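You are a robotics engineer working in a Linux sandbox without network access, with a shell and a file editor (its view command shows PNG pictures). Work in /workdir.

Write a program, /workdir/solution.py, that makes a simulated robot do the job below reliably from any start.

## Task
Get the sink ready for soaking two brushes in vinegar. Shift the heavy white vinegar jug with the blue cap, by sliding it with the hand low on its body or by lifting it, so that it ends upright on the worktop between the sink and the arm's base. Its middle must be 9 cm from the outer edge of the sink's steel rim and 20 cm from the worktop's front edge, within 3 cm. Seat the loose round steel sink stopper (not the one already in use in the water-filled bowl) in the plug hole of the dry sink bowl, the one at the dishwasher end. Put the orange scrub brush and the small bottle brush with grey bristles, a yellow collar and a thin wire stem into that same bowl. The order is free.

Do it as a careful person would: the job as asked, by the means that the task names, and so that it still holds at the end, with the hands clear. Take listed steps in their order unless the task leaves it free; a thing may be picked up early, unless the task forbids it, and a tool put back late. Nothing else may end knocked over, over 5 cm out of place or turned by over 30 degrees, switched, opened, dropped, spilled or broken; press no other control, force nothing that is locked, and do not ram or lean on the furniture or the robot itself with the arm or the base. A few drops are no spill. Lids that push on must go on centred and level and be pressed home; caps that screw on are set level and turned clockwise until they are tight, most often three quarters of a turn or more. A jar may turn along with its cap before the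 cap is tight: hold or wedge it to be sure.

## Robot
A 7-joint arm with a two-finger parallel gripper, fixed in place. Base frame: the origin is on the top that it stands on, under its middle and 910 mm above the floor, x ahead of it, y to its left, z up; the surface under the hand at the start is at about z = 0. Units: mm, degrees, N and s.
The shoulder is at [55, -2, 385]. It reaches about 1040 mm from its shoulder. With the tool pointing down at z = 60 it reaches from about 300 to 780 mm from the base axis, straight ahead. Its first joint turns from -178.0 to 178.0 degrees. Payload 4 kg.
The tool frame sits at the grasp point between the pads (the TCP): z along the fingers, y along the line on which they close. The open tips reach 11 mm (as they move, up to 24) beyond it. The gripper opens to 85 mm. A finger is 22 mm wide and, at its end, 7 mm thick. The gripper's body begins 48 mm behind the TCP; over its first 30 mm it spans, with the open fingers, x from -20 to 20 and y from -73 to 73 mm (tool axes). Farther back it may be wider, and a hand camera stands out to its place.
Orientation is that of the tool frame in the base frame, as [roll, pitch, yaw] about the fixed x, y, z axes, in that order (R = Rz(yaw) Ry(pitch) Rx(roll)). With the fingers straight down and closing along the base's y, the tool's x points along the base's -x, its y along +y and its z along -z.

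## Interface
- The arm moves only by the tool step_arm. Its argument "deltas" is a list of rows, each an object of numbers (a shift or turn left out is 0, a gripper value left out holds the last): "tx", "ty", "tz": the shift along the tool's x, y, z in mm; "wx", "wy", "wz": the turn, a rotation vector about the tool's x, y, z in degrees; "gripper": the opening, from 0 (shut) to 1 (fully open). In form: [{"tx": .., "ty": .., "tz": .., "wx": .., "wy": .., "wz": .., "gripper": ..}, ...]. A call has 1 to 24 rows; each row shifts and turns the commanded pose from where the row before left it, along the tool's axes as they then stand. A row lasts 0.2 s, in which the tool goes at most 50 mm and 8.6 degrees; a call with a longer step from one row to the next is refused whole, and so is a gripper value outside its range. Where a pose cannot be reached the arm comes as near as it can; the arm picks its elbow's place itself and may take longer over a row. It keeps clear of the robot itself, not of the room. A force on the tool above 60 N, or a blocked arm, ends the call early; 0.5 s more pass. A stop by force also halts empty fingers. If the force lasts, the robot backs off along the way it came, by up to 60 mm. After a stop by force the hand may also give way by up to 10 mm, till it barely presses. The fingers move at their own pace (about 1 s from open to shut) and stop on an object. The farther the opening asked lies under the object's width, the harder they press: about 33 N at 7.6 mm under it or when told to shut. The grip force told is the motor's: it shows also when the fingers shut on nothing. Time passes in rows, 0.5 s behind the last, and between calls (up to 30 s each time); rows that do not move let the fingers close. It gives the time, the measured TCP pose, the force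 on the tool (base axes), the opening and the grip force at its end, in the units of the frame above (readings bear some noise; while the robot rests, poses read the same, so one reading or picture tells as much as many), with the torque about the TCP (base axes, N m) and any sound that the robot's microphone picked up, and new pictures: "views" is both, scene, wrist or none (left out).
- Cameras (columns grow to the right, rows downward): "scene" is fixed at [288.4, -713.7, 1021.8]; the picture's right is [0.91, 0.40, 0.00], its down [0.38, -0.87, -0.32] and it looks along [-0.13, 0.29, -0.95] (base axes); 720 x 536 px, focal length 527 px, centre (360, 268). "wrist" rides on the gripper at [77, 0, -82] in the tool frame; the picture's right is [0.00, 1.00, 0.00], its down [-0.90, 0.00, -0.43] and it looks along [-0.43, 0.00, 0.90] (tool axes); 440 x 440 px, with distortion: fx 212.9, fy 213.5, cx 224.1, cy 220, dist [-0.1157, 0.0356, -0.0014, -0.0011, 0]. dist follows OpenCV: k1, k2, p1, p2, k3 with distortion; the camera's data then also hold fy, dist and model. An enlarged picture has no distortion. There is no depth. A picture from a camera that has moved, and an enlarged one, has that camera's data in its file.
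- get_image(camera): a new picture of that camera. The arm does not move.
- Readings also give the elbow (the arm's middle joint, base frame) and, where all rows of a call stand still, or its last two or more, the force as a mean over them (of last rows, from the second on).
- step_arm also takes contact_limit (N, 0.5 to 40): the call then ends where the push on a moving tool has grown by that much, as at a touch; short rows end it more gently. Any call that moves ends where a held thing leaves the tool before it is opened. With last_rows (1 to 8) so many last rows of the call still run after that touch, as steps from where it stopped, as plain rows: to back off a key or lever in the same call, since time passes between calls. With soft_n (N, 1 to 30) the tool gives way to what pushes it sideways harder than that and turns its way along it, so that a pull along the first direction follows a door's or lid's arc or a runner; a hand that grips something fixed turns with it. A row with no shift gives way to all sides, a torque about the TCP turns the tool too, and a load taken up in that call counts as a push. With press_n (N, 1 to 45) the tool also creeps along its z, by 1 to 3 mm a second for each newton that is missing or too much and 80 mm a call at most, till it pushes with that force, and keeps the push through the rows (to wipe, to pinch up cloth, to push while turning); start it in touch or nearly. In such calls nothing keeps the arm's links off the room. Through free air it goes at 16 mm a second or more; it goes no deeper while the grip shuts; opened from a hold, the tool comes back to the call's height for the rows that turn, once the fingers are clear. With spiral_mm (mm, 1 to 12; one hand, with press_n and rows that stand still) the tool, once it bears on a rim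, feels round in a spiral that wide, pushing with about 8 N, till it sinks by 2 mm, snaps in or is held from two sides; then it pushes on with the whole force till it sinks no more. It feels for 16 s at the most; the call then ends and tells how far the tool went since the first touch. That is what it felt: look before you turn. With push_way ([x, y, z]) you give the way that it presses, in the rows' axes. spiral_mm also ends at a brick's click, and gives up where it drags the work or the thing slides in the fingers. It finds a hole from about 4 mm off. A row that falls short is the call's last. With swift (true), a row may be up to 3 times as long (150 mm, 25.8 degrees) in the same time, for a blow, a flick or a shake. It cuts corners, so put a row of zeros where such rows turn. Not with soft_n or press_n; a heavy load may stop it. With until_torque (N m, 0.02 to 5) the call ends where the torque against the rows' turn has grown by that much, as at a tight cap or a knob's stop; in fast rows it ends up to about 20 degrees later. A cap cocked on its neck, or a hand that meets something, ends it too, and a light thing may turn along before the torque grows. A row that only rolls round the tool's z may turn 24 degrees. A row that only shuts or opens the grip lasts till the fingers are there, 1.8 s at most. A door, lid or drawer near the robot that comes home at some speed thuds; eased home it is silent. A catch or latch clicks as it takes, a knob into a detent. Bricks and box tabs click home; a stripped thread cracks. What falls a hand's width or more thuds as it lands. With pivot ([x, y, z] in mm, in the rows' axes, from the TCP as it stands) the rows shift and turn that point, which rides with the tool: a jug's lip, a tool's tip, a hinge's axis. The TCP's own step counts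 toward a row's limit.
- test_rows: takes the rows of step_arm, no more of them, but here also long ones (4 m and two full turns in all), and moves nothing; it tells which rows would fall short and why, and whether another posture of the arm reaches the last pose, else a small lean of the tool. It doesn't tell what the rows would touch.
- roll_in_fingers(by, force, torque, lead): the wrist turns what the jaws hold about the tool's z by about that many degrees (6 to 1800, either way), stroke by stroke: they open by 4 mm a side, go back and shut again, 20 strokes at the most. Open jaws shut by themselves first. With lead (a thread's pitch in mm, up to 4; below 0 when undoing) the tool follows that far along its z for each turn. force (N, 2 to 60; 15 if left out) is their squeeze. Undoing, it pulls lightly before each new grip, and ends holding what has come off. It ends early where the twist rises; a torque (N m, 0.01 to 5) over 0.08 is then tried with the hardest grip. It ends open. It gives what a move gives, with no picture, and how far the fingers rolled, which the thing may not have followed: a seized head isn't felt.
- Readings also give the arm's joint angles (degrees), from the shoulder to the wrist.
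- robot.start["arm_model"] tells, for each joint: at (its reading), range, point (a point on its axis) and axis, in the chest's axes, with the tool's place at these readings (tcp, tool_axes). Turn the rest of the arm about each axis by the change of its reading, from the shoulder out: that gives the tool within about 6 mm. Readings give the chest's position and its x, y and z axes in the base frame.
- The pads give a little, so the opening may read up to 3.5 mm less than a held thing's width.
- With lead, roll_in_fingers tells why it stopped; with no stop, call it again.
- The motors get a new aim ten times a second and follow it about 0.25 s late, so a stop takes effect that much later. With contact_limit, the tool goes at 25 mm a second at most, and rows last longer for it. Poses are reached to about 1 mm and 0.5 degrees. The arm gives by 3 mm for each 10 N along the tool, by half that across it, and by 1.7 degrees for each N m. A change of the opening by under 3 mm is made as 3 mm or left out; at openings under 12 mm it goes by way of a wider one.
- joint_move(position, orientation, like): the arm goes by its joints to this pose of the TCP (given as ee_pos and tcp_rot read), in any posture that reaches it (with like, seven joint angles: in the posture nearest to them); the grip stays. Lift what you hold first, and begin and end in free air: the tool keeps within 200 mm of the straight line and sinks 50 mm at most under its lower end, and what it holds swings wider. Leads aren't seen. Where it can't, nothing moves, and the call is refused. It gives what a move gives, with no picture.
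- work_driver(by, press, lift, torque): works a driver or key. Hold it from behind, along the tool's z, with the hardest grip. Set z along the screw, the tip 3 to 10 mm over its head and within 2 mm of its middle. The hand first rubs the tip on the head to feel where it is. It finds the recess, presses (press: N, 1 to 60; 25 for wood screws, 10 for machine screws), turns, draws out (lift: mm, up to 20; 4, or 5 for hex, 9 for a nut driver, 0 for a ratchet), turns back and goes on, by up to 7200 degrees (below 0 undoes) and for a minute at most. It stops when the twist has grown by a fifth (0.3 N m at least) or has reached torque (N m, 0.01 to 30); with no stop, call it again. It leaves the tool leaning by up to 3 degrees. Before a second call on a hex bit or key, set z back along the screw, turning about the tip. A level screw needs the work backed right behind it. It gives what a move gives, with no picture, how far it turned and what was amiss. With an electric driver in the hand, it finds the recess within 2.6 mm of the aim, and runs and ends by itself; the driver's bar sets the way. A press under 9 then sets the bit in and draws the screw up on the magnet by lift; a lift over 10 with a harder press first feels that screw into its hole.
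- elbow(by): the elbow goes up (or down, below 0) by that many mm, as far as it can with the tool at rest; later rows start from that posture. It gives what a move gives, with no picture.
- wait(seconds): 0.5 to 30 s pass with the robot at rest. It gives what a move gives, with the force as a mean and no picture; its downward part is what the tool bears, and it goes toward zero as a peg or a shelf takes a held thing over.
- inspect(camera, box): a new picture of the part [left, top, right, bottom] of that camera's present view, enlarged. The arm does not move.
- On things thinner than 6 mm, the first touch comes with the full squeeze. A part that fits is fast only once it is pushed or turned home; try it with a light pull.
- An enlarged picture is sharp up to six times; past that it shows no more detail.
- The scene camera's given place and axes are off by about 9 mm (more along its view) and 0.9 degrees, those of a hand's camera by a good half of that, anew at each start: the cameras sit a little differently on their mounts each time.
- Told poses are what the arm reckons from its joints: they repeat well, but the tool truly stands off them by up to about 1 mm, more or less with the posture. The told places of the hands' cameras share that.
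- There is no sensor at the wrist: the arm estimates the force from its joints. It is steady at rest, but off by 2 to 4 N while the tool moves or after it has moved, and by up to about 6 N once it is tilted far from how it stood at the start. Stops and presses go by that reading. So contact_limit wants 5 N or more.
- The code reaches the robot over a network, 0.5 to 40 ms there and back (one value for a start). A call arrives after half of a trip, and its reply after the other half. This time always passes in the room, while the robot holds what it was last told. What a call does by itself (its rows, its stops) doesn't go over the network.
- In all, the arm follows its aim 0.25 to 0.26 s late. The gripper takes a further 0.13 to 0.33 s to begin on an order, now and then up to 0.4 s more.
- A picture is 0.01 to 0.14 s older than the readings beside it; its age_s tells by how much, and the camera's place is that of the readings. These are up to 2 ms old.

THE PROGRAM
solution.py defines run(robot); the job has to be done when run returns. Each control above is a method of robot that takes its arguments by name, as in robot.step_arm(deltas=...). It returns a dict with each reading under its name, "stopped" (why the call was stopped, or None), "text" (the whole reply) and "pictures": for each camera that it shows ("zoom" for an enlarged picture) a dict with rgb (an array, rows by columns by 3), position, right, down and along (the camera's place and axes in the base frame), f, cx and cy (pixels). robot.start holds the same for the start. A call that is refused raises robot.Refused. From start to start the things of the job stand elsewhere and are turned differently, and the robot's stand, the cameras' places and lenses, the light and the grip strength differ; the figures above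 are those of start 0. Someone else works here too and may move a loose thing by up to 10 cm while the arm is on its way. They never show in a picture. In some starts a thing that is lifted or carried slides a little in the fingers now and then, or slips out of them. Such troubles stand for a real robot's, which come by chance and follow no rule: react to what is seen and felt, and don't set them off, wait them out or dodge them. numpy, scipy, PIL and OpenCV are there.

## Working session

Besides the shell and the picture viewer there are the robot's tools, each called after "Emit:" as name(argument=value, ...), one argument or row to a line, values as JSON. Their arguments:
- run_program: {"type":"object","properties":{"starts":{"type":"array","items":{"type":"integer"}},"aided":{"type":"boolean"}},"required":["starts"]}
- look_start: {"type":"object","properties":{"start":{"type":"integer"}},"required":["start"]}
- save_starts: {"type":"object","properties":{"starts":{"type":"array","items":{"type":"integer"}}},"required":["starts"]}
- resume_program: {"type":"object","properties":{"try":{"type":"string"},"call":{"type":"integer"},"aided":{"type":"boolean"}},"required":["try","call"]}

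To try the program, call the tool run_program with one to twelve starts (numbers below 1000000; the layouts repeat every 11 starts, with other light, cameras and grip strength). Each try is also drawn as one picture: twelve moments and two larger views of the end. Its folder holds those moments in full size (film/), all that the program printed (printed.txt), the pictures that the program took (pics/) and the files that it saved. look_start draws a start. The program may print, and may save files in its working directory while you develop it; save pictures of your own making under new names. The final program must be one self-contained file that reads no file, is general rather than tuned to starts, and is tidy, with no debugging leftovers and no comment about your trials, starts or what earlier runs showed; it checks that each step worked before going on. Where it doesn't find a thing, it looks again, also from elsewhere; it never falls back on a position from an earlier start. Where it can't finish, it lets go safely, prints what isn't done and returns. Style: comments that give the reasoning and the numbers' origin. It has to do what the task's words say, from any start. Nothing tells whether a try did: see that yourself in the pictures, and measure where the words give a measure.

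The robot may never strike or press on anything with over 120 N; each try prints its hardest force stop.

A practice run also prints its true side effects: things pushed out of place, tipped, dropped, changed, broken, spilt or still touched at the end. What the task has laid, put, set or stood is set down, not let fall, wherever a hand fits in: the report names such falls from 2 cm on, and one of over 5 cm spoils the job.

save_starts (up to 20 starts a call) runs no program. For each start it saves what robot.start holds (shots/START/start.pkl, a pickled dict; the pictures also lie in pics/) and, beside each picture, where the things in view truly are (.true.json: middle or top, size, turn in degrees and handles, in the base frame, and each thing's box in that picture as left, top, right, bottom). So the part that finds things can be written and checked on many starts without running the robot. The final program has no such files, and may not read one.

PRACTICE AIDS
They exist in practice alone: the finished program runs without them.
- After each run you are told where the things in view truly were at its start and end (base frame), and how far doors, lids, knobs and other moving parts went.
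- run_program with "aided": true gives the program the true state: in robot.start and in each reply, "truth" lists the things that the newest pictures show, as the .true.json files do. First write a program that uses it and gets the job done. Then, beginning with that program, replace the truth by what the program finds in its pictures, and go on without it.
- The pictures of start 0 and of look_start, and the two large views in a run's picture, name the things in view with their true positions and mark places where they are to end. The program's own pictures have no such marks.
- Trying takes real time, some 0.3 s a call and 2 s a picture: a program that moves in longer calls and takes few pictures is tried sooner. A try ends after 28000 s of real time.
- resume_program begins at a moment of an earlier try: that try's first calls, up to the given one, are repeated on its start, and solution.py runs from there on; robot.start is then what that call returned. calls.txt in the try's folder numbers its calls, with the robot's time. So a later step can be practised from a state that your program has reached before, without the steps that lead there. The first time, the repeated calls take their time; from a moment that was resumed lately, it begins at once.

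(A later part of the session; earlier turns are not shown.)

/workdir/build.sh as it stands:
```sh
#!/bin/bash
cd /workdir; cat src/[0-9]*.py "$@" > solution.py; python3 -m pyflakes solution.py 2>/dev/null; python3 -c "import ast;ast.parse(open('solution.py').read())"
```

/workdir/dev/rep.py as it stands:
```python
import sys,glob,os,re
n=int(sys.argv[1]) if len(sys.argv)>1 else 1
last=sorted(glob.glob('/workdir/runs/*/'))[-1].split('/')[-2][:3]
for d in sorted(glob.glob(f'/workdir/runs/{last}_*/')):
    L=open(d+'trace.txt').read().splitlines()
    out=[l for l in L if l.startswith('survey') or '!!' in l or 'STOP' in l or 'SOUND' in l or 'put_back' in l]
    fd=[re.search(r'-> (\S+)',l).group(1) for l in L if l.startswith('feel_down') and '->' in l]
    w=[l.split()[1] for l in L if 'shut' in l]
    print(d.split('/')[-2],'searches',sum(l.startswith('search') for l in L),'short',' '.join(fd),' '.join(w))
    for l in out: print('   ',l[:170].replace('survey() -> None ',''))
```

Emit:
run_program(
  starts=[135,136,137,138,139,140,141,142,143,144,145,146],
)

```text
start 135: the program ran to its end; ended at 249 s after 126 calls; force stops 0; side effects: none; picture: runs/059_start135/film.png
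truly, at the start (base frame, mm): cleaning vinegar jug middle [169.0, -321.0, 157.0], turned 31.0 degrees; sink-side worktop top [293.0, -364.0, 0.0], turned 135.0 degrees; sink stopper middle [139.0, -603.0, 14.0], turned 135.0 degrees; right plug hole top [416.0, -650.0, -176.0], turned 135.0 degrees; bottle brush middle [45.0, -542.0, 15.0], turned 126.0 degrees; right sink bowl top [411.0, -672.0, -159.0], turned 135.0 degrees; scrub brush middle [25.0, -584.0, 27.0], turned 135.0 degrees; vinegar jug cap middle [149.0, -328.0, 309.0], turned 31.0 degrees; big plastic cup middle [280.0, -175.0, 142.0], turned 180.0 degrees; big plastic cup middle [280.0, -175.0, 122.0], turned 112.0 degrees; big plastic cup middle [280.0, -175.0, 103.0], turned 135.0 degrees; crumpled plastic wrap middle [101.0, -476.0, 19.0]; rinse aid cap middle [-36.0, -573.0, 121.0], turned 135.0 degrees; pull-down spray head middle [401.0, -726.0, 198.0], slid to -0.0 (shut 0.0, open 60.0); dish brush middle [11.0, -680.0, 123.0], turned -45.0 degrees; rinse aid bottle middle [-36.0, -573.0, 72.0], turned 135.0 degrees
truly, at the end (base frame, mm): cleaning vinegar jug middle [292.0, -367.0, 157.0], turned 32.0 degrees; sink stopper middle [418.0, -652.0, -162.0], turned 151.0 degrees; right plug hole top [416.0, -650.0, -176.0], turned 135.0 degrees; bottle brush middle [452.0, -591.0, -146.0], turned 120.0 degrees; right sink bowl top [411.0, -672.0, -159.0], turned 135.0 degrees; scrub brush middle [533.0, -616.0, -149.0], turned -46.0 degrees; vinegar jug cap middle [271.0, -375.0, 309.0], turned 32.0 degrees; big plastic cup middle [280.0, -175.0, 142.0], turned 180.0 degrees; big plastic cup middle [280.0, -175.0, 122.0], turned 112.0 degrees; big plastic cup middle [280.0, -175.0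, 103.0], turned 135.0 degrees
truly, parts that move: pull-down spray head slides from 0 (shut) to 60 (open) mm: -0 at the start, -0 to -0 on the way, -0 at the end; soap dispenser pump slides from 0 (shut) to 14 (open) mm: -0 at the start, -0 to -0 on the way, -0 at the end; tap heat collar turns from 0 (shut) to 60 (open) degrees: 0 at the start, 0 to 0 on the way, 0 at the end; tap lever turns from 0 (shut) to 40 (open) degrees: 0 at the start, 0 to 0 on the way, 0 at the end
All is in place.

start 136: the program ran to its end; ended at 279 s after 129 calls; force stops 0; side effects: none; picture: runs/059_start136/film.png
truly, at the start (base frame, mm): cleaning vinegar jug middle [135.0, -292.0, 157.0], turned 130.0 degrees; sink-side worktop top [293.0, -364.0, 0.0], turned 135.0 degrees; sink stopper middle [194.0, -522.0, 14.0], turned 37.0 degrees; right plug hole top [416.0, -650.0, -176.0], turned 135.0 degrees; bottle brush middle [45.0, -542.0, 15.0], turned 126.0 degrees; right sink bowl top [411.0, -672.0, -159.0], turned 135.0 degrees; scrub brush middle [25.0, -584.0, 27.0], turned 135.0 degrees; vinegar jug cap middle [145.0, -311.0, 309.0], turned 130.0 degrees; rinse aid cap middle [-36.0, -573.0, 121.0], turned 135.0 degrees; rinse aid bottle middle [-36.0, -573.0, 72.0], turned 135.0 degrees; dish brush middle [11.0, -680.0, 123.0], turned -45.0 degrees; crumpled plastic wrap middle [101.0, -476.0, 19.0]; golf ball middle [8.0, -617.0, 39.0], turned 135.0 degrees; sink caddy middle [-5.0, -610.0, 48.0], turned 135.0 degrees; caddy drip tray middle [-4.0, -608.0, 2.0], turned 135.0 degrees; straw brush middle [33.0, -721.0, 89.0], turned -47.0 degrees
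truly, at the end (base frame, mm): cleaning vinegar jug middle [279.0, -361.0, 157.0], turned 130.0 degrees; sink stopper middle [414.0, -650.0, -162.0], turned 9.0 degrees; right plug hole top [416.0, -650.0, -176.0], turned 135.0 degrees; bottle brush middle [452.0, -606.0, -146.0], turned 136.0 degrees; right sink bowl top [411.0, -672.0, -159.0], turned 135.0 degrees; scrub brush middle [484.0, -567.0, -150.0], turned -47.0 degrees; vinegar jug cap middle [290.0, -380.0, 309.0], turned 130.0 degrees; big plastic cup middle [280.0, -175.0, 142.0], turned 180.0 degrees; big plastic cup middle [280.0, -175.0, 122.0], turned 112.0 degrees; big plastic cup middle [280.0, -175.0, 103.0], turned 135.0 degrees
truly, parts that move: pull-down spray head slides from 0 (shut) to 60 (open) mm: -0 at the start, -0 to -0 on the way, -0 at the end; soap dispenser pump slides from 0 (shut) to 14 (open) mm: -0 at the start, -0 to -0 on the way, -0 at the end; tap heat collar turns from 0 (shut) to 60 (open) degrees: 0 at the start, 0 to 0 on the way, 0 at the end; tap lever turns from 0 (shut) to 40 (open) degrees: 0 at the start, 0 to 0 on the way, 0 at the end; tap spout turns from 0 (shut) to -75 (open) degrees: 0 at the start, 0 to 0 on the way, 0 at the end
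All is in place.

start 137: the program ran to its end; ended at 261 s after 128 calls; force stops 0; side effects: none; picture: runs/059_start137/film.png
truly, at the start (base frame, mm): cleaning vinegar jug middle [146.0, -312.0, 157.0], turned 24.0 degrees; sink-side worktop top [293.0, -364.0, 0.0], turned 135.0 degrees; sink stopper middle [174.0, -543.0, 14.0], turned -38.0 degrees; right plug hole top [416.0, -650.0, -176.0], turned 135.0 degrees; bottle brush middle [45.0, -542.0, 15.0], turned 126.0 degrees; right sink bowl top [411.0, -672.0, -159.0], turned 135.0 degrees; scrub brush middle [25.0, -584.0, 27.0], turned 135.0 degrees; big plastic cup middle [280.0, -175.0, 142.0], turned 180.0 degrees; big plastic cup middle [280.0, -175.0, 122.0], turned 112.0 degrees; big plastic cup middle [280.0, -175.0, 103.0], turned 135.0 degrees; vinegar jug cap middle [125.0, -317.0, 309.0], turned 24.0 degrees
truly, at the end (base frame, mm): cleaning vinegar jug middle [292.0, -366.0, 157.0], turned 27.0 degrees; sink stopper middle [415.0, -650.0, -162.0], turned -53.0 degrees; right plug hole top [416.0, -650.0, -176.0], turned 135.0 degrees; bottle brush middle [434.0, -646.0, -149.0], turned 126.0 degrees; right sink bowl top [411.0, -672.0, -159.0], turned 135.0 degrees; scrub brush middle [487.0, -569.0, -150.0], turned -47.0 degrees; vinegar jug cap middle [271.0, -373.0, 309.0], turned 27.0 degrees; big plastic cup middle [280.0, -175.0, 142.0], turned 180.0 degrees; big plastic cup middle [280.0, -175.0, 122.0], turned 112.0 degrees; big plastic cup middle [280.0, -175.0, 103.0], turned 135.0 degrees
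truly, parts that move: pull-down spray head slides from 0 (shut) to 60 (open) mm: -0 at the start, -0 to -0 on the way, -0 at the end; soap dispenser pump slides from 0 (shut) to 14 (open) mm: -0 at the start, -0 to -0 on the way, -0 at the end; tap heat collar turns from 0 (shut) to 60 (open) degrees: 0 at the start, 0 to 0 on the way, 0 at the end; tap lever turns from 0 (shut) to 40 (open) degrees: 0 at the start, 0 to 0 on the way, 0 at the end; tap spout turns from 0 (shut) to -75 (open) degrees: 0 at the start, 0 to 0 on the way, 0 at the end; spray bottle trigger turns from 0 (shut) to 20 (open) degrees: -0 at the start, -0 to -0 on the way, -0 at the end
All is in place.

start 138: the program ran to its end; ended at 272 s after 133 calls; force stops 0; side effects: none; picture: runs/059_start138/film.png
truly, at the start (base frame, mm): cleaning vinegar jug middle [148.0, -310.0, 157.0], turned -44.0 degrees; sink-side worktop top [293.0, -364.0, 0.0], turned 135.0 degrees; sink stopper middle [187.0, -531.0, 14.0], turned 81.0 degrees; right plug hole top [416.0, -650.0, -176.0], turned 135.0 degrees; bottle brush middle [45.0, -542.0, 15.0], turned 126.0 degrees; right sink bowl top [411.0, -672.0, -159.0], turned 135.0 degrees; scrub brush middle [25.0, -584.0, 27.0], turned 135.0 degrees; vinegar jug cap middle [135.0, -292.0, 309.0], turned -44.0 degrees; rinse aid cap middle [-36.0, -573.0, 121.0], turned 135.0 degrees; crumpled plastic wrap middle [101.0, -476.0, 19.0]; dish brush middle [11.0, -680.0, 123.0], turned -45.0 degrees; rinse aid bottle middle [-36.0, -573.0, 72.0], turned 135.0 degrees; golf ball middle [8.0, -617.0, 39.0], turned 135.0 degrees; sink caddy middle [-5.0, -610.0, 48.0], turned 135.0 degrees; big plastic cup middle [280.0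, -175.0, 142.0], turned 180.0 degrees; straw brush middle [33.0, -721.0, 89.0], turned -47.0 degrees
truly, at the end (base frame, mm): cleaning vinegar jug middle [297.0, -371.0, 157.0], turned -44.0 degrees; sink stopper middle [416.0, -650.0, -162.0], turned 82.0 degrees; right plug hole top [416.0, -650.0, -176.0], turned 135.0 degrees; bottle brush middle [429.0, -640.0, -149.0], turned 141.0 degrees; right sink bowl top [411.0, -672.0, -159.0], turned 135.0 degrees; scrub brush middle [534.0, -615.0, -149.0], turned -48.0 degrees; vinegar jug cap middle [284.0, -353.0, 309.0], turned -44.0 degrees; big plastic cup middle [280.0, -175.0, 142.0], turned 180.0 degrees; big plastic cup middle [280.0, -175.0, 122.0], turned 112.0 degrees; big plastic cup middle [280.0, -175.0, 103.0], turned 135.0 degrees
truly, parts that move: pull-down spray head slides from 0 (shut) to 60 (open) mm: -0 at the start, -0 to -0 on the way, -0 at the end; soap dispenser pump slides from 0 (shut) to 14 (open) mm: -0 at the start, -0 to -0 on the way, -0 at the end; tap heat collar turns from 0 (shut) to 60 (open) degrees: 0 at the start, 0 to 0 on the way, 0 at the end; tap lever turns from 0 (shut) to 40 (open) degrees: 0 at the start, 0 to 0 on the way, 0 at the end; tap spout turns from 0 (shut) to -75 (open) degrees: 0 at the start, 0 to 0 on the way, 0 at the end; spray bottle trigger turns from 0 (shut) to 20 (open) degrees: -0 at the start, -0 to -0 on the way, -0 at the end
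All is in place.

start 139: the program ran to its end; ended at 261 s after 125 calls; force stops 0; side effects: none; picture: runs/059_start139/film.png
truly, at the start (base frame, mm): cleaning vinegar jug middle [131.0, -311.0, 157.0], turned 138.0 degrees; sink-side worktop top [293.0, -364.0, 0.0], turned 135.0 degrees; sink stopper middle [139.0, -603.0, 14.0], turned 135.0 degrees; right plug hole top [416.0, -650.0, -176.0], turned 135.0 degrees; bottle brush middle [45.0, -542.0, 15.0], turned 126.0 degrees; right sink bowl top [411.0, -672.0, -159.0], turned 135.0 degrees; scrub brush middle [25.0, -584.0, 27.0], turned 135.0 degrees; vinegar jug cap middle [144.0, -328.0, 309.0], turned 138.0 degrees; big plastic cup middle [280.0, -175.0, 142.0], turned 180.0 degrees; big plastic cup middle [280.0, -175.0, 122.0], turned 112.0 degrees; big plastic cup middle [280.0, -175.0, 103.0], turned 135.0 degrees; crumpled plastic wrap middle [101.0, -476.0, 19.0]; pull-down spray head middle [401.0, -726.0, 198.0], slid to -0.0 (shut 0.0, open 60.0)
truly, at the end (base frame, mm): cleaning vinegar jug middle [281.0, -359.0, 157.0], turned 140.0 degrees; sink stopper middle [418.0, -650.0, -162.0], turned 150.0 degrees; right plug hole top [416.0, -650.0, -176.0], turned 135.0 degrees; bottle brush middle [458.0, -597.0, -146.0], turned 134.0 degrees; right sink bowl top [411.0, -672.0, -159.0], turned 135.0 degrees; scrub brush middle [486.0, -566.0, -150.0], turned -48.0 degrees; vinegar jug cap middle [295.0, -376.0, 309.0], turned 140.0 degrees; big plastic cup middle [280.0, -175.0, 142.0], turned 180.0 degrees; big plastic cup middle [280.0, -175.0, 122.0], turned 112.0 degrees; big plastic cup middle [280.0, -175.0, 103.0], turned 135.0 degrees
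truly, parts that move: pull-down spray head slides from 0 (shut) to 60 (open) mm: -0 at the start, -0 to -0 on the way, -0 at the end; soap dispenser pump slides from 0 (shut) to 14 (open) mm: -0 at the start, -0 to -0 on the way, -0 at the end
All is in place.

start 140: the program ran to its end; ended at 276 s after 133 calls; force stops 0; side effects: none; picture: runs/059_start140/film.png
truly, at the start (base frame, mm): cleaning vinegar jug middle [154.0, -299.0, 157.0], turned 133.0 degrees; sink-side worktop top [293.0, -364.0, 0.0], turned 135.0 degrees; sink stopper middle [139.0, -603.0, 14.0], turned 135.0 degrees; right plug hole top [416.0, -650.0, -176.0], turned 135.0 degrees; bottle brush middle [45.0, -542.0, 15.0], turned 126.0 degrees; right sink bowl top [411.0, -672.0, -159.0], turned 135.0 degrees; scrub brush middle [25.0, -584.0, 27.0], turned 135.0 degrees; vinegar jug cap middle [165.0, -318.0, 309.0], turned 133.0 degrees; big plastic cup middle [280.0, -175.0, 142.0], turned 180.0 degrees; big plastic cup middle [280.0, -175.0, 122.0], turned 112.0 degrees; big plastic cup middle [280.0, -175.0, 103.0], turned 135.0 degrees
truly, at the end (base frame, mm): cleaning vinegar jug middle [285.0, -363.0, 157.0], turned 135.0 degrees; sink stopper middle [415.0, -651.0, -162.0], turned 149.0 degrees; right plug hole top [416.0, -650.0, -176.0], turned 135.0 degrees; bottle brush middle [454.0, -585.0, -146.0], turned 132.0 degrees; right sink bowl top [411.0, -672.0, -159.0], turned 135.0 degrees; scrub brush middle [483.0, -565.0, -150.0], turned -46.0 degrees; vinegar jug cap middle [298.0, -381.0, 309.0], turned 135.0 degrees; big plastic cup middle [280.0, -175.0, 142.0], turned 180.0 degrees; big plastic cup middle [280.0, -175.0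, 122.0], turned 112.0 degrees; big plastic cup middle [280.0, -175.0, 103.0], turned 135.0 degrees
truly, parts that move: pull-down spray head slides from 0 (shut) to 60 (open) mm: -0 at the start, -0 to -0 on the way, -0 at the end; soap dispenser pump slides from 0 (shut) to 14 (open) mm: -0 at the start, -0 to -0 on the way, -0 at the end
All is in place.

start 141: the program ran to its end; ended at 251 s after 127 calls; force stops 0; side effects: none; picture: runs/059_start141/film.png
truly, at the start (base frame, mm): cleaning vinegar jug middle [150.0, -321.0, 157.0], turned -129.0 degrees; sink-side worktop top [293.0, -364.0, 0.0], turned 135.0 degrees; sink stopper middle [194.0, -534.0, 14.0], turned 28.0 degrees; right plug hole top [416.0, -650.0, -176.0], turned 135.0 degrees; bottle brush middle [45.0, -542.0, 15.0], turned 126.0 degrees; right sink bowl top [411.0, -672.0, -159.0], turned 135.0 degrees; scrub brush middle [25.0, -584.0, 27.0], turned 135.0 degrees; big plastic cup middle [280.0, -175.0, 142.0], turned 180.0 degrees; big plastic cup middle [280.0, -175.0, 122.0], turned 112.0 degrees; vinegar jug cap middle [166.0, -307.0, 309.0], turned -129.0 degrees; big plastic cup middle [280.0, -175.0, 103.0], turned 135.0 degrees
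truly, at the end (base frame, mm): cleaning vinegar jug middle [281.0, -369.0, 157.0], turned -128.0 degrees; sink stopper middle [416.0, -649.0, -162.0], turned 13.0 degrees; right plug hole top [416.0, -650.0, -176.0], turned 135.0 degrees; bottle brush middle [459.0, -598.0, -146.0], turned 135.0 degrees; right sink bowl top [411.0, -672.0, -159.0], turned 135.0 degrees; scrub brush middle [488.0, -568.0, -150.0], turned -47.0 degrees; vinegar jug cap middle [297.0, -355.0, 309.0], turned -128.0 degrees; big plastic cup middle [280.0, -175.0, 142.0], turned 180.0 degrees; big plastic cup middle [280.0, -175.0, 122.0], turned 112.0 degrees; big plastic cup middle [280.0, -175.0, 103.0], turned 135.0 degrees
truly, parts that move: pull-down spray head slides from 0 (shut) to 60 (open) mm: -0 at the start, -0 to -0 on the way, -0 at the end; soap dispenser pump slides from 0 (shut) to 14 (open) mm: -0 at the start, -0 to -0 on the way, -0 at the end; tap heat collar turns from 0 (shut) to 60 (open) degrees: 0 at the start, 0 to 0 on the way, 0 at the end; tap lever turns from 0 (shut) to 40 (open) degrees: 0 at the start, 0 to 0 on the way, 0 at the end; right sink cupboard door turns from 0 (shut) to 100 (open) degrees: 0 at the start, 0 to 0 on the way, 0 at the end; tap spout turns from 0 (shut) to -75 (open) degrees: 0 at the start, 0 to 0 on the way, 0 at the end
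All is in place.

start 142: the program ran to its end; ended at 250 s after 125 calls; force stops 0; side effects: none; picture: runs/059_start142/film.png
truly, at the start (base frame, mm): cleaning vinegar jug middle [151.0, -314.0, 157.0], turned -146.0 degrees; sink-side worktop top [293.0, -364.0, 0.0], turned 135.0 degrees; sink stopper middle [139.0, -603.0, 14.0], turned 135.0 degrees; right plug hole top [416.0, -650.0, -176.0], turned 135.0 degrees; bottle brush middle [45.0, -542.0, 15.0], turned 126.0 degrees; right sink bowl top [411.0, -672.0, -159.0], turned 135.0 degrees; scrub brush middle [25.0, -584.0, 27.0], turned 135.0 degrees; vinegar jug cap middle [171.0, -305.0, 309.0], turned -146.0 degrees; big plastic cup middle [280.0, -175.0, 142.0], turned 180.0 degrees; big plastic cup middle [280.0, -175.0, 122.0], turned 112.0 degrees; big plastic cup middle [280.0, -175.0, 103.0], turned 135.0 degrees; crumpled plastic wrap middle [101.0, -476.0, 19.0]; pull-down spray head middle [401.0, -726.0, 198.0], slid to -0.0 (shut 0.0, open 60.0)
truly, at the end (base frame, mm): cleaning vinegar jug middle [273.0, -372.0, 157.0], turned -146.0 degrees; sink stopper middle [416.0, -651.0, -162.0], turned 150.0 degrees; right plug hole top [416.0, -650.0, -176.0], turned 135.0 degrees; bottle brush middle [445.0, -652.0, -149.0], turned 124.0 degrees; right sink bowl top [411.0, -672.0, -159.0], turned 135.0 degrees; scrub brush middle [485.0, -567.0, -150.0], turned -47.0 degrees; vinegar jug cap middle [294.0, -364.0, 309.0], turned -146.0 degrees; big plastic cup middle [280.0, -175.0, 142.0], turned 180.0 degrees; big plastic cup middle [280.0, -175.0, 122.0], turned 112.0 degrees; big plastic cup middle [280.0, -175.0, 103.0], turned 135.0 degrees
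truly, parts that move: pull-down spray head slides from 0 (shut) to 60 (open) mm: -0 at the start, -0 to -0 on the way, -0 at the end; soap dispenser pump slides from 0 (shut) to 14 (open) mm: -0 at the start, -0 to -0 on the way, -0 at the end; tap heat collar turns from 0 (shut) to 60 (open) degrees: 0 at the start, 0 to 0 on the way, 0 at the end; tap lever turns from 0 (shut) to 40 (open) degrees: 0 at the start, 0 to 0 on the way, 0 at the end; tap spout turns from 0 (shut) to -75 (open) degrees: 0 at the start, 0 to 0 on the way, 0 at the end
All is in place.

start 143: the program ran to its end; ended at 258 s after 126 calls; force stops 0; side effects: none; picture: runs/059_start143/film.png
truly, at the start (base frame, mm): cleaning vinegar jug middle [137.0, -312.0, 157.0], turned -123.0 degrees; sink-side worktop top [293.0, -364.0, 0.0], turned 135.0 degrees; sink stopper middle [139.0, -603.0, 14.0], turned 135.0 degrees; right plug hole top [416.0, -650.0, -176.0], turned 135.0 degrees; bottle brush middle [45.0, -542.0, 15.0], turned 126.0 degrees; right sink bowl top [411.0, -672.0, -159.0], turned 135.0 degrees; scrub brush middle [25.0, -584.0, 27.0], turned 135.0 degrees; crumpled plastic wrap middle [101.0, -476.0, 19.0]; big plastic cup middle [280.0, -175.0, 142.0], turned 180.0 degrees; pull-down spray head middle [401.0, -726.0, 198.0], slid to -0.0 (shut 0.0, open 60.0); big plastic cup middle [280.0, -175.0, 122.0], turned 112.0 degrees; big plastic cup middle [280.0, -175.0, 103.0], turned 135.0 degrees; rinse aid cap middle [-36.0, -573.0, 121.0], turned 135.0 degrees; dish brush middle [11.0, -680.0, 123.0], turned -45.0 degrees; spout brush middle [69.0, -731.0, 106.0], turned -47.0 degrees; rinse aid bottle middle [-36.0, -573.0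, 72.0], turned 135.0 degrees
truly, at the end (base frame, mm): cleaning vinegar jug middle [275.0, -374.0, 157.0], turned -123.0 degrees; sink stopper middle [418.0, -652.0, -162.0], turned 151.0 degrees; right plug hole top [416.0, -650.0, -176.0], turned 135.0 degrees; bottle brush middle [422.0, -561.0, -146.0], turned 44.0 degrees; right sink bowl top [411.0, -672.0, -159.0], turned 135.0 degrees; scrub brush middle [531.0, -618.0, -149.0], turned -47.0 degrees; vinegar jug cap middle [290.0, -358.0, 309.0], turned -123.0 degrees; big plastic cup middle [280.0, -175.0, 142.0], turned 180.0 degrees; big plastic cup middle [280.0, -175.0, 122.0], turned 112.0 degrees; big plastic cup middle [280.0, -175.0, 103.0], turned 135.0 degrees
truly, parts that move: pull-down spray head slides from 0 (shut) to 60 (open) mm: -0 at the start, -0 to -0 on the way, -0 at the end; soap dispenser pump slides from 0 (shut) to 14 (open) mm: -0 at the start, -0 to -0 on the way, -0 at the end; tap heat collar turns from 0 (shut) to 60 (open) degrees: 0 at the start, 0 to 0 on the way, 0 at the end; tap lever turns from 0 (shut) to 40 (open) degrees: 0 at the start, 0 to 0 on the way, 0 at the end; tap spout turns from 0 (shut) to -75 (open) degrees: 0 at the start, 0 to 0 on the way, 0 at the end; spray bottle trigger turns from 0 (shut) to 20 (open) degrees: -0 at the start, -0 to -0 on the way, -0 at the end
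All is in place.

start 144: the program ran to its end; ended at 315 s after 162 calls; force stops 0; side effects: none; picture: runs/059_start144/film.png
truly, at the start (base frame, mm): cleaning vinegar jug middle [168.0, -270.0, 157.0], turned 136.0 degrees; sink-side worktop top [293.0, -364.0, 0.0], turned 135.0 degrees; sink stopper middle [179.0, -548.0, 14.0], turned -39.0 degrees; right plug hole top [416.0, -650.0, -176.0], turned 135.0 degrees; bottle brush middle [45.0, -542.0, 15.0], turned 126.0 degrees; right sink bowl top [411.0, -672.0, -159.0], turned 135.0 degrees; scrub brush middle [25.0, -584.0, 27.0], turned 135.0 degrees; vinegar jug cap middle [180.0, -288.0, 309.0], turned 136.0 degrees; big plastic cup middle [280.0, -175.0, 142.0], turned 180.0 degrees; big plastic cup middle [280.0, -175.0, 122.0], turned 112.0 degrees; big plastic cup middle [280.0, -175.0, 103.0], turned 135.0 degrees; pull-down spray head middle [401.0, -726.0, 198.0], slid to -0.0 (shut 0.0, open 60.0)
truly, at the end (base frame, mm): cleaning vinegar jug middle [279.0, -365.0, 157.0], turned 137.0 degrees; sink stopper middle [415.0, -649.0, -162.0], turned -27.0 degrees; right plug hole top [416.0, -650.0, -176.0], turned 135.0 degrees; bottle brush middle [459.0, -597.0, -146.0], turned 135.0 degrees; right sink bowl top [411.0, -672.0, -159.0], turned 135.0 degrees; scrub brush middle [488.0, -568.0, -150.0], turned -46.0 degrees; vinegar jug cap middle [292.0, -382.0, 309.0], turned 137.0 degrees; big plastic cup middle [280.0, -175.0, 142.0], turned 180.0 degrees; big plastic cup middle [280.0, -175.0, 122.0], turned 112.0 degrees; big plastic cup middle [280.0, -175.0, 103.0], turned 135.0 degrees
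truly, parts that move: pull-down spray head slides from 0 (shut) to 60 (open) mm: -0 at the start, -0 to -0 on the way, -0 at the end; soap dispenser pump slides from 0 (shut) to 14 (open) mm: -0 at the start, -0 to -0 on the way, -0 at the end
The sink stopper: the fingers did not get round it.
The bottle brush: stopped in row 8: the held thing left the tool; the commanded pose is now the measured one.
All is in place.

start 145: the program ran to its end; ended at 254 s after 125 calls; force stops 0; side effects: none; picture: runs/059_start145/film.png
truly, at the start (base frame, mm): cleaning vinegar jug middle [168.0, -270.0, 157.0], turned 136.0 degrees; sink-side worktop top [293.0, -364.0, 0.0], turned 135.0 degrees; sink stopper middle [201.0, -530.0, 14.0], turned -153.0 degrees; right plug hole top [416.0, -650.0, -176.0], turned 135.0 degrees; bottle brush middle [45.0, -542.0, 15.0], turned 126.0 degrees; right sink bowl top [411.0, -672.0, -159.0], turned 135.0 degrees; scrub brush middle [25.0, -584.0, 27.0], turned 135.0 degrees; rinse aid cap middle [-36.0, -573.0, 121.0], turned 135.0 degrees; vinegar jug cap middle [180.0, -288.0, 309.0], turned 136.0 degrees; spray bottle trigger middle [-278.0, -236.0, 225.0], turned to -0.0 degrees (shut 0.0, open 20.0); rinse aid bottle middle [-36.0, -573.0, 72.0], turned 135.0 degrees; dish brush middle [11.0, -680.0, 123.0], turned -45.0 degrees; golf ball middle [8.0, -617.0, 39.0], turned 135.0 degrees; crumpled plastic wrap middle [101.0, -476.0, 19.0]; sink caddy middle [-5.0, -610.0, 48.0], turned 135.0 degrees; spray bottle middle [-304.0, -262.0, 135.0], turned -135.0 degrees
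truly, at the end (base frame, mm): cleaning vinegar jug middle [278.0, -362.0, 157.0], turned 137.0 degrees; sink stopper middle [416.0, -648.0, -162.0], turned -154.0 degrees; right plug hole top [416.0, -650.0, -176.0], turned 135.0 degrees; bottle brush middle [453.0, -586.0, -146.0], turned 129.0 degrees; right sink bowl top [411.0, -672.0, -159.0], turned 135.0 degrees; scrub brush middle [485.0, -565.0, -150.0], turned -46.0 degrees; vinegar jug cap middle [291.0, -380.0, 309.0], turned 137.0 degrees; big plastic cup middle [280.0, -175.0, 142.0], turned 180.0 degrees; big plastic cup middle [280.0, -175.0, 122.0], turned 112.0 degrees; big plastic cup middle [280.0, -175.0, 103.0], turned 135.0 degrees
truly, parts that move: spray bottle trigger turns from 0 (shut) to 20 (open) degrees: -0 at the start, -0 to -0 on the way, -0 at the end; pull-down spray head slides from 0 (shut) to 60 (open) mm: -0 at the start, -0 to -0 on the way, -0 at the end; soap dispenser pump slides from 0 (shut) to 14 (open) mm: -0 at the start, -0 to -0 on the way, -0 at the end; tap heat collar turns from 0 (shut) to 60 (open) degrees: 0 at the start, 0 to 0 on the way, 0 at the end; tap lever turns from 0 (shut) to 40 (open) degrees: 0 at the start, 0 to 0 on the way, 0 at the end
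All is in place.

start 146: the program ran to its end; ended at 248 s after 125 calls; force stops 0; side effects: none; picture: runs/059_start146/film.png
truly, at the start (base frame, mm): cleaning vinegar jug middle [169.0, -321.0, 157.0], turned 31.0 degrees; sink-side worktop top [293.0, -364.0, 0.0], turned 135.0 degrees; sink stopper middle [139.0, -603.0, 14.0], turned 135.0 degrees; right plug hole top [416.0, -650.0, -176.0], turned 135.0 degrees; bottle brush middle [45.0, -542.0, 15.0], turned 126.0 degrees; right sink bowl top [411.0, -672.0, -159.0], turned 135.0 degrees; scrub brush middle [25.0, -584.0, 27.0], turned 135.0 degrees; vinegar jug cap middle [149.0, -328.0, 309.0], turned 31.0 degrees; big plastic cup middle [280.0, -175.0, 142.0], turned 180.0 degrees; big plastic cup middle [280.0, -175.0, 122.0], turned 112.0 degrees; big plastic cup middle [280.0, -175.0, 103.0], turned 135.0 degrees; pull-down spray head middle [401.0, -726.0, 198.0], slid to -0.0 (shut 0.0, open 60.0); crumpled plastic wrap middle [101.0, -476.0, 19.0]; rinse aid cap middle [-36.0, -573.0, 121.0], turned 135.0 degrees; dish brush middle [11.0, -680.0, 123.0], turned -45.0 degrees; spout brush middle [69.0, -731.0, 106.0], turned -47.0 degrees
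truly, at the end (base frame, mm): cleaning vinegar jug middle [293.0, -362.0, 157.0], turned 31.0 degrees; sink stopper middle [416.0, -650.0, -162.0], turned 150.0 degrees; right plug hole top [416.0, -650.0, -176.0], turned 135.0 degrees; bottle brush middle [431.0, -641.0, -149.0], turned 142.0 degrees; right sink bowl top [411.0, -672.0, -159.0], turned 135.0 degrees; scrub brush middle [486.0, -568.0, -150.0], turned -47.0 degrees; vinegar jug cap middle [272.0, -370.0, 309.0], turned 31.0 degrees; big plastic cup middle [280.0, -175.0, 142.0], turned 180.0 degrees; big plastic cup middle [280.0, -175.0, 122.0], turned 112.0 degrees; big plastic cup middle [280.0, -175.0, 103.0], turned 135.0 degrees
truly, parts that move: pull-down spray head slides from 0 (shut) to 60 (open) mm: -0 at the start, -0 to -0 on the way, -0 at the end; soap dispenser pump slides from 0 (shut) to 14 (open) mm: -0 at the start, -0 to -0 on the way, -0 at the end; tap heat collar turns from 0 (shut) to 60 (open) degrees: 0 at the start, 0 to 0 on the way, 0 at the end; tap lever turns from 0 (shut) to 40 (open) degrees: 0 at the start, 0 to 0 on the way, 0 at the end; tap spout turns from 0 (shut) to -75 (open) degrees: 0 at the start, 0 to 0 on the way, 0 at the end
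All is in place.
```

```bash
cd /workdir; python3 dev/rep.py | grep -v "goal \["; cut -c1-150 runs/059_start144/trace.txt | sed -n 4,18p
```

```text
059_start135 searches 8 short -0.1 -0.4 0.7 0.5 -0.3 -2.4 0.5 0.4 w16.4 w22.8 w6.8 w46.0
059_start136 searches 8 short -0.5 -0.6 0.5 1.4 -0.0 -2.9 0.0 0.1 w16.8 w22.8 w6.6 w45.5
059_start137 searches 8 short -0.1 -0.5 2.3 -1.9 -0.0 -3.3 -0.6 0.5 w16.4 w22.8 w6.9 w45.6
059_start138 searches 8 short -0.5 -0.5 -6.9 1.0 0.4 -2.6 0.3 -0.1 w16.5 w25.7 w25.1 w22.8 w6.9 w45.5
059_start139 searches 8 short -0.5 -0.8 1.1 0.1 0.1 -2.5 0.3 0.1 w16.3 w22.9 w6.7 w45.5
059_start140 searches 8 short -0.9 -0.4 -6.2 1.3 0.1 -2.7 -0.1 0.7 w16.5 w25.2 w25.2 w23.2 w6.8 w45.2
059_start141 searches 8 short -0.1 -0.3 1.2 -0.4 0.2 -2.3 -0.4 0.6 w16.4 w22.8 w6.8 w46.0
059_start142 searches 8 short 0.1 -0.6 1.0 -0.3 -0.0 -2.7 -0.2 0.1 w16.5 w22.8 w6.8 w46.0
059_start143 searches 8 short -0.4 -0.8 -1.2 2.6 -0.2 -2.0 0.3 0.0 w16.3 w22.8 w6.8 w46.0
059_start144 searches 10 short 8.0 -0.3 3.6 2.1 -2.2 -0.1 0.4 -2.9 0.0 0.3 w0.0 w16.8 w22.8 w6.8 w6.8 w45.2
      STOP t219.3 [ 391.9 -337.6  114.6] w0.0 q[-97.  44.  -2. 108. -14.  14.  56.] stopped in row 8: the held thing left the tool; the commande
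059_start145 searches 8 short -0.3 -0.7 5.3 -4.0 -0.6 -2.2 0.0 0.1 w16.6 w22.9 w6.7 w45.1
059_start146 searches 8 short -0.2 -0.8 0.9 -0.1 -0.2 -2.2 0.1 0.3 w16.4 w22.9 w6.7 w45.6
stopper_is_seated() -> False aim [ 753.7 -165.  -159. ] cpu1
search(sink stopper) -> ([ 513.2 -260.8   14. ], -72.0)  cpu0
plan(sink stopper) -> (hand(-87,18,-0), [ 753.7 -165.  -162. ], hand(-57,18,-0))  cpu0
take_aim(sink stopper) -> ([ 513.6 -260.4   14. ], -72.1)  cpu1
feel_down([ 511.1 -258.2   39.2]) -> 8.0 F[-0.3 -1.   0.7] w28.0 el[ 339. -125.  632.] cpu0
  shut w0.0 at [ 509.6 -255.8   46.6]
stopper_is_seated() -> False aim [ 753.7 -165.  -159. ] cpu1
search(sink stopper) -> ([ 505.3 -290.4   14. ], -74.9)  cpu0
plan(sink stopper) -> (hand(-60,18,-0), [ 753.7 -165.  -162. ], hand(-60,18,-0))  cpu0
take_aim(sink stopper) -> ([ 504.9 -291.    14. ], -75.0)  cpu1
feel_down([ 500.8 -293.8   39.2]) -> -0.3 F[ 1.1 -0.8  3. ] w28.0 el[ 291. -204.  618.] cpu0
  shut w16.8 at [ 501.7 -293.4   39.9]
feel_down([ 750.5 -164.1 -136.1]) -> 3.6 F[-1.  -3.3  2.5] w16.4 el[444. -82. 385.] cpu0
stopper_is_seated() -> True aim [ 754.6 -165.1 -159. ] cpu1
search(scrub brush) -> ([ 477.8 -397.4   10. ], 134.5)  cpu0
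```

View /workdir/runs/059_start144/film.png

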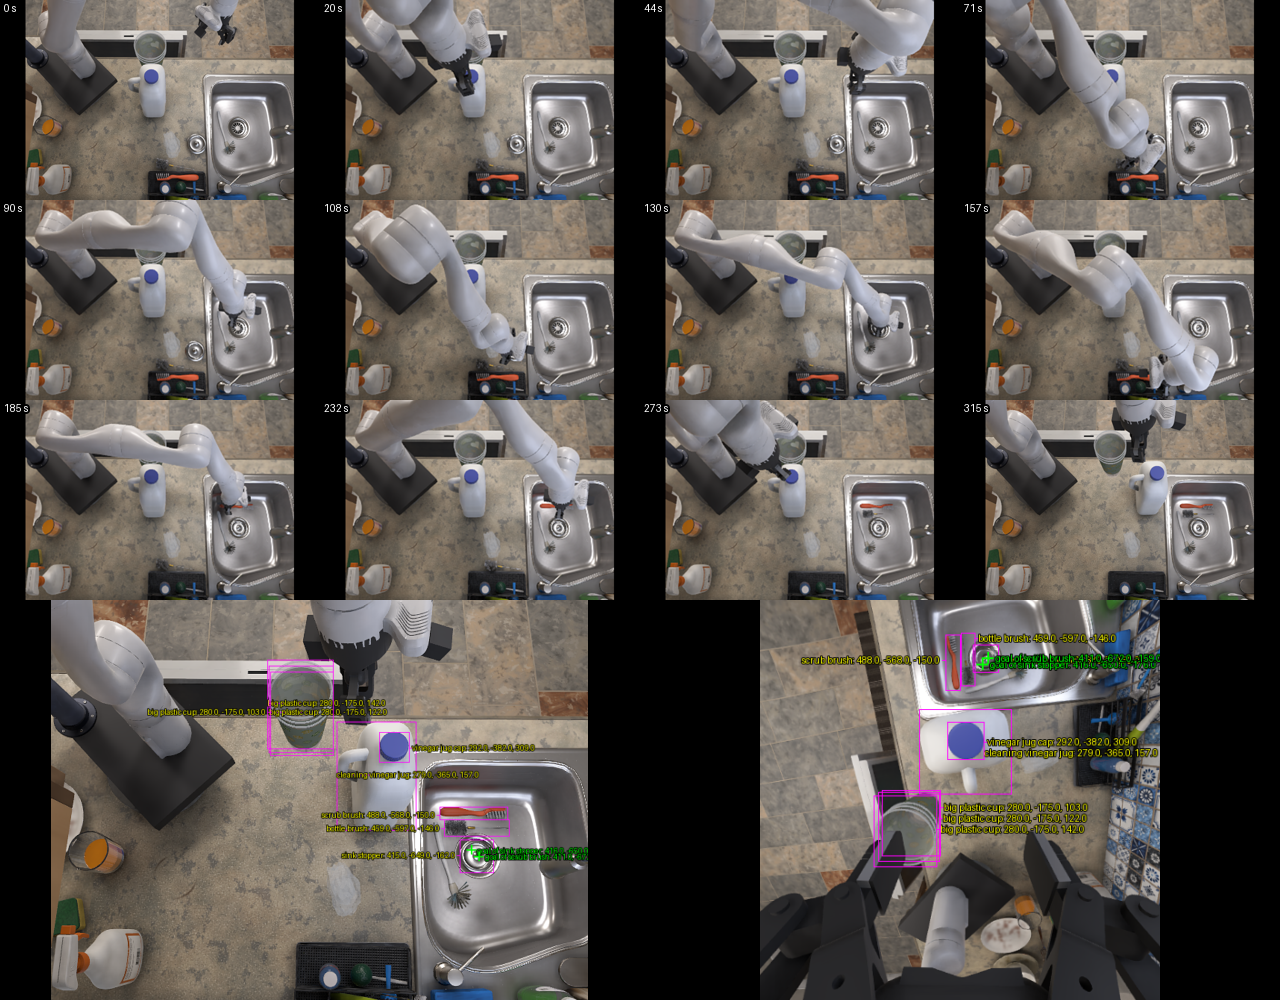

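```bash
cd /workdir; ./build.sh; md5sum solution.py; wc -l solution.py; awk 'length>120' solution.py; grep -n "open(\|truth\|_log\|pickle" solution.py; head -24 solution.py
```

```text
d179e9d316e4bb89d4600d35b280f180  solution.py
1275 solution.py
"""Gets the sink ready for soaking: stopper seated, two brushes in that bowl, vinegar jug beside it.

The hand camera finds the open plug hole, is calibrated on the worktop's speckle, and measures the
sink's rim and the worktop's front edge. Each thing is then looked for, gripped, set down by feel
and looked at again, until a picture shows it in place.

Lengths are in mm, angles in degrees and forces in N; points are in the base frame. A bearing is a
level direction, counted from the base's x toward its y. The sizes of things and fixtures were
measured from pictures redrawn to scale; where they are is found anew in each run.
"""

import itertools
from collections import defaultdict
from typing import Callable, NamedTuple

import cv2
import numpy as np
from scipy import ndimage
from scipy.optimize import least_squares
from scipy.spatial.transform import Rotation

UP = np.array([0.0, 0.0, 1.0])
```

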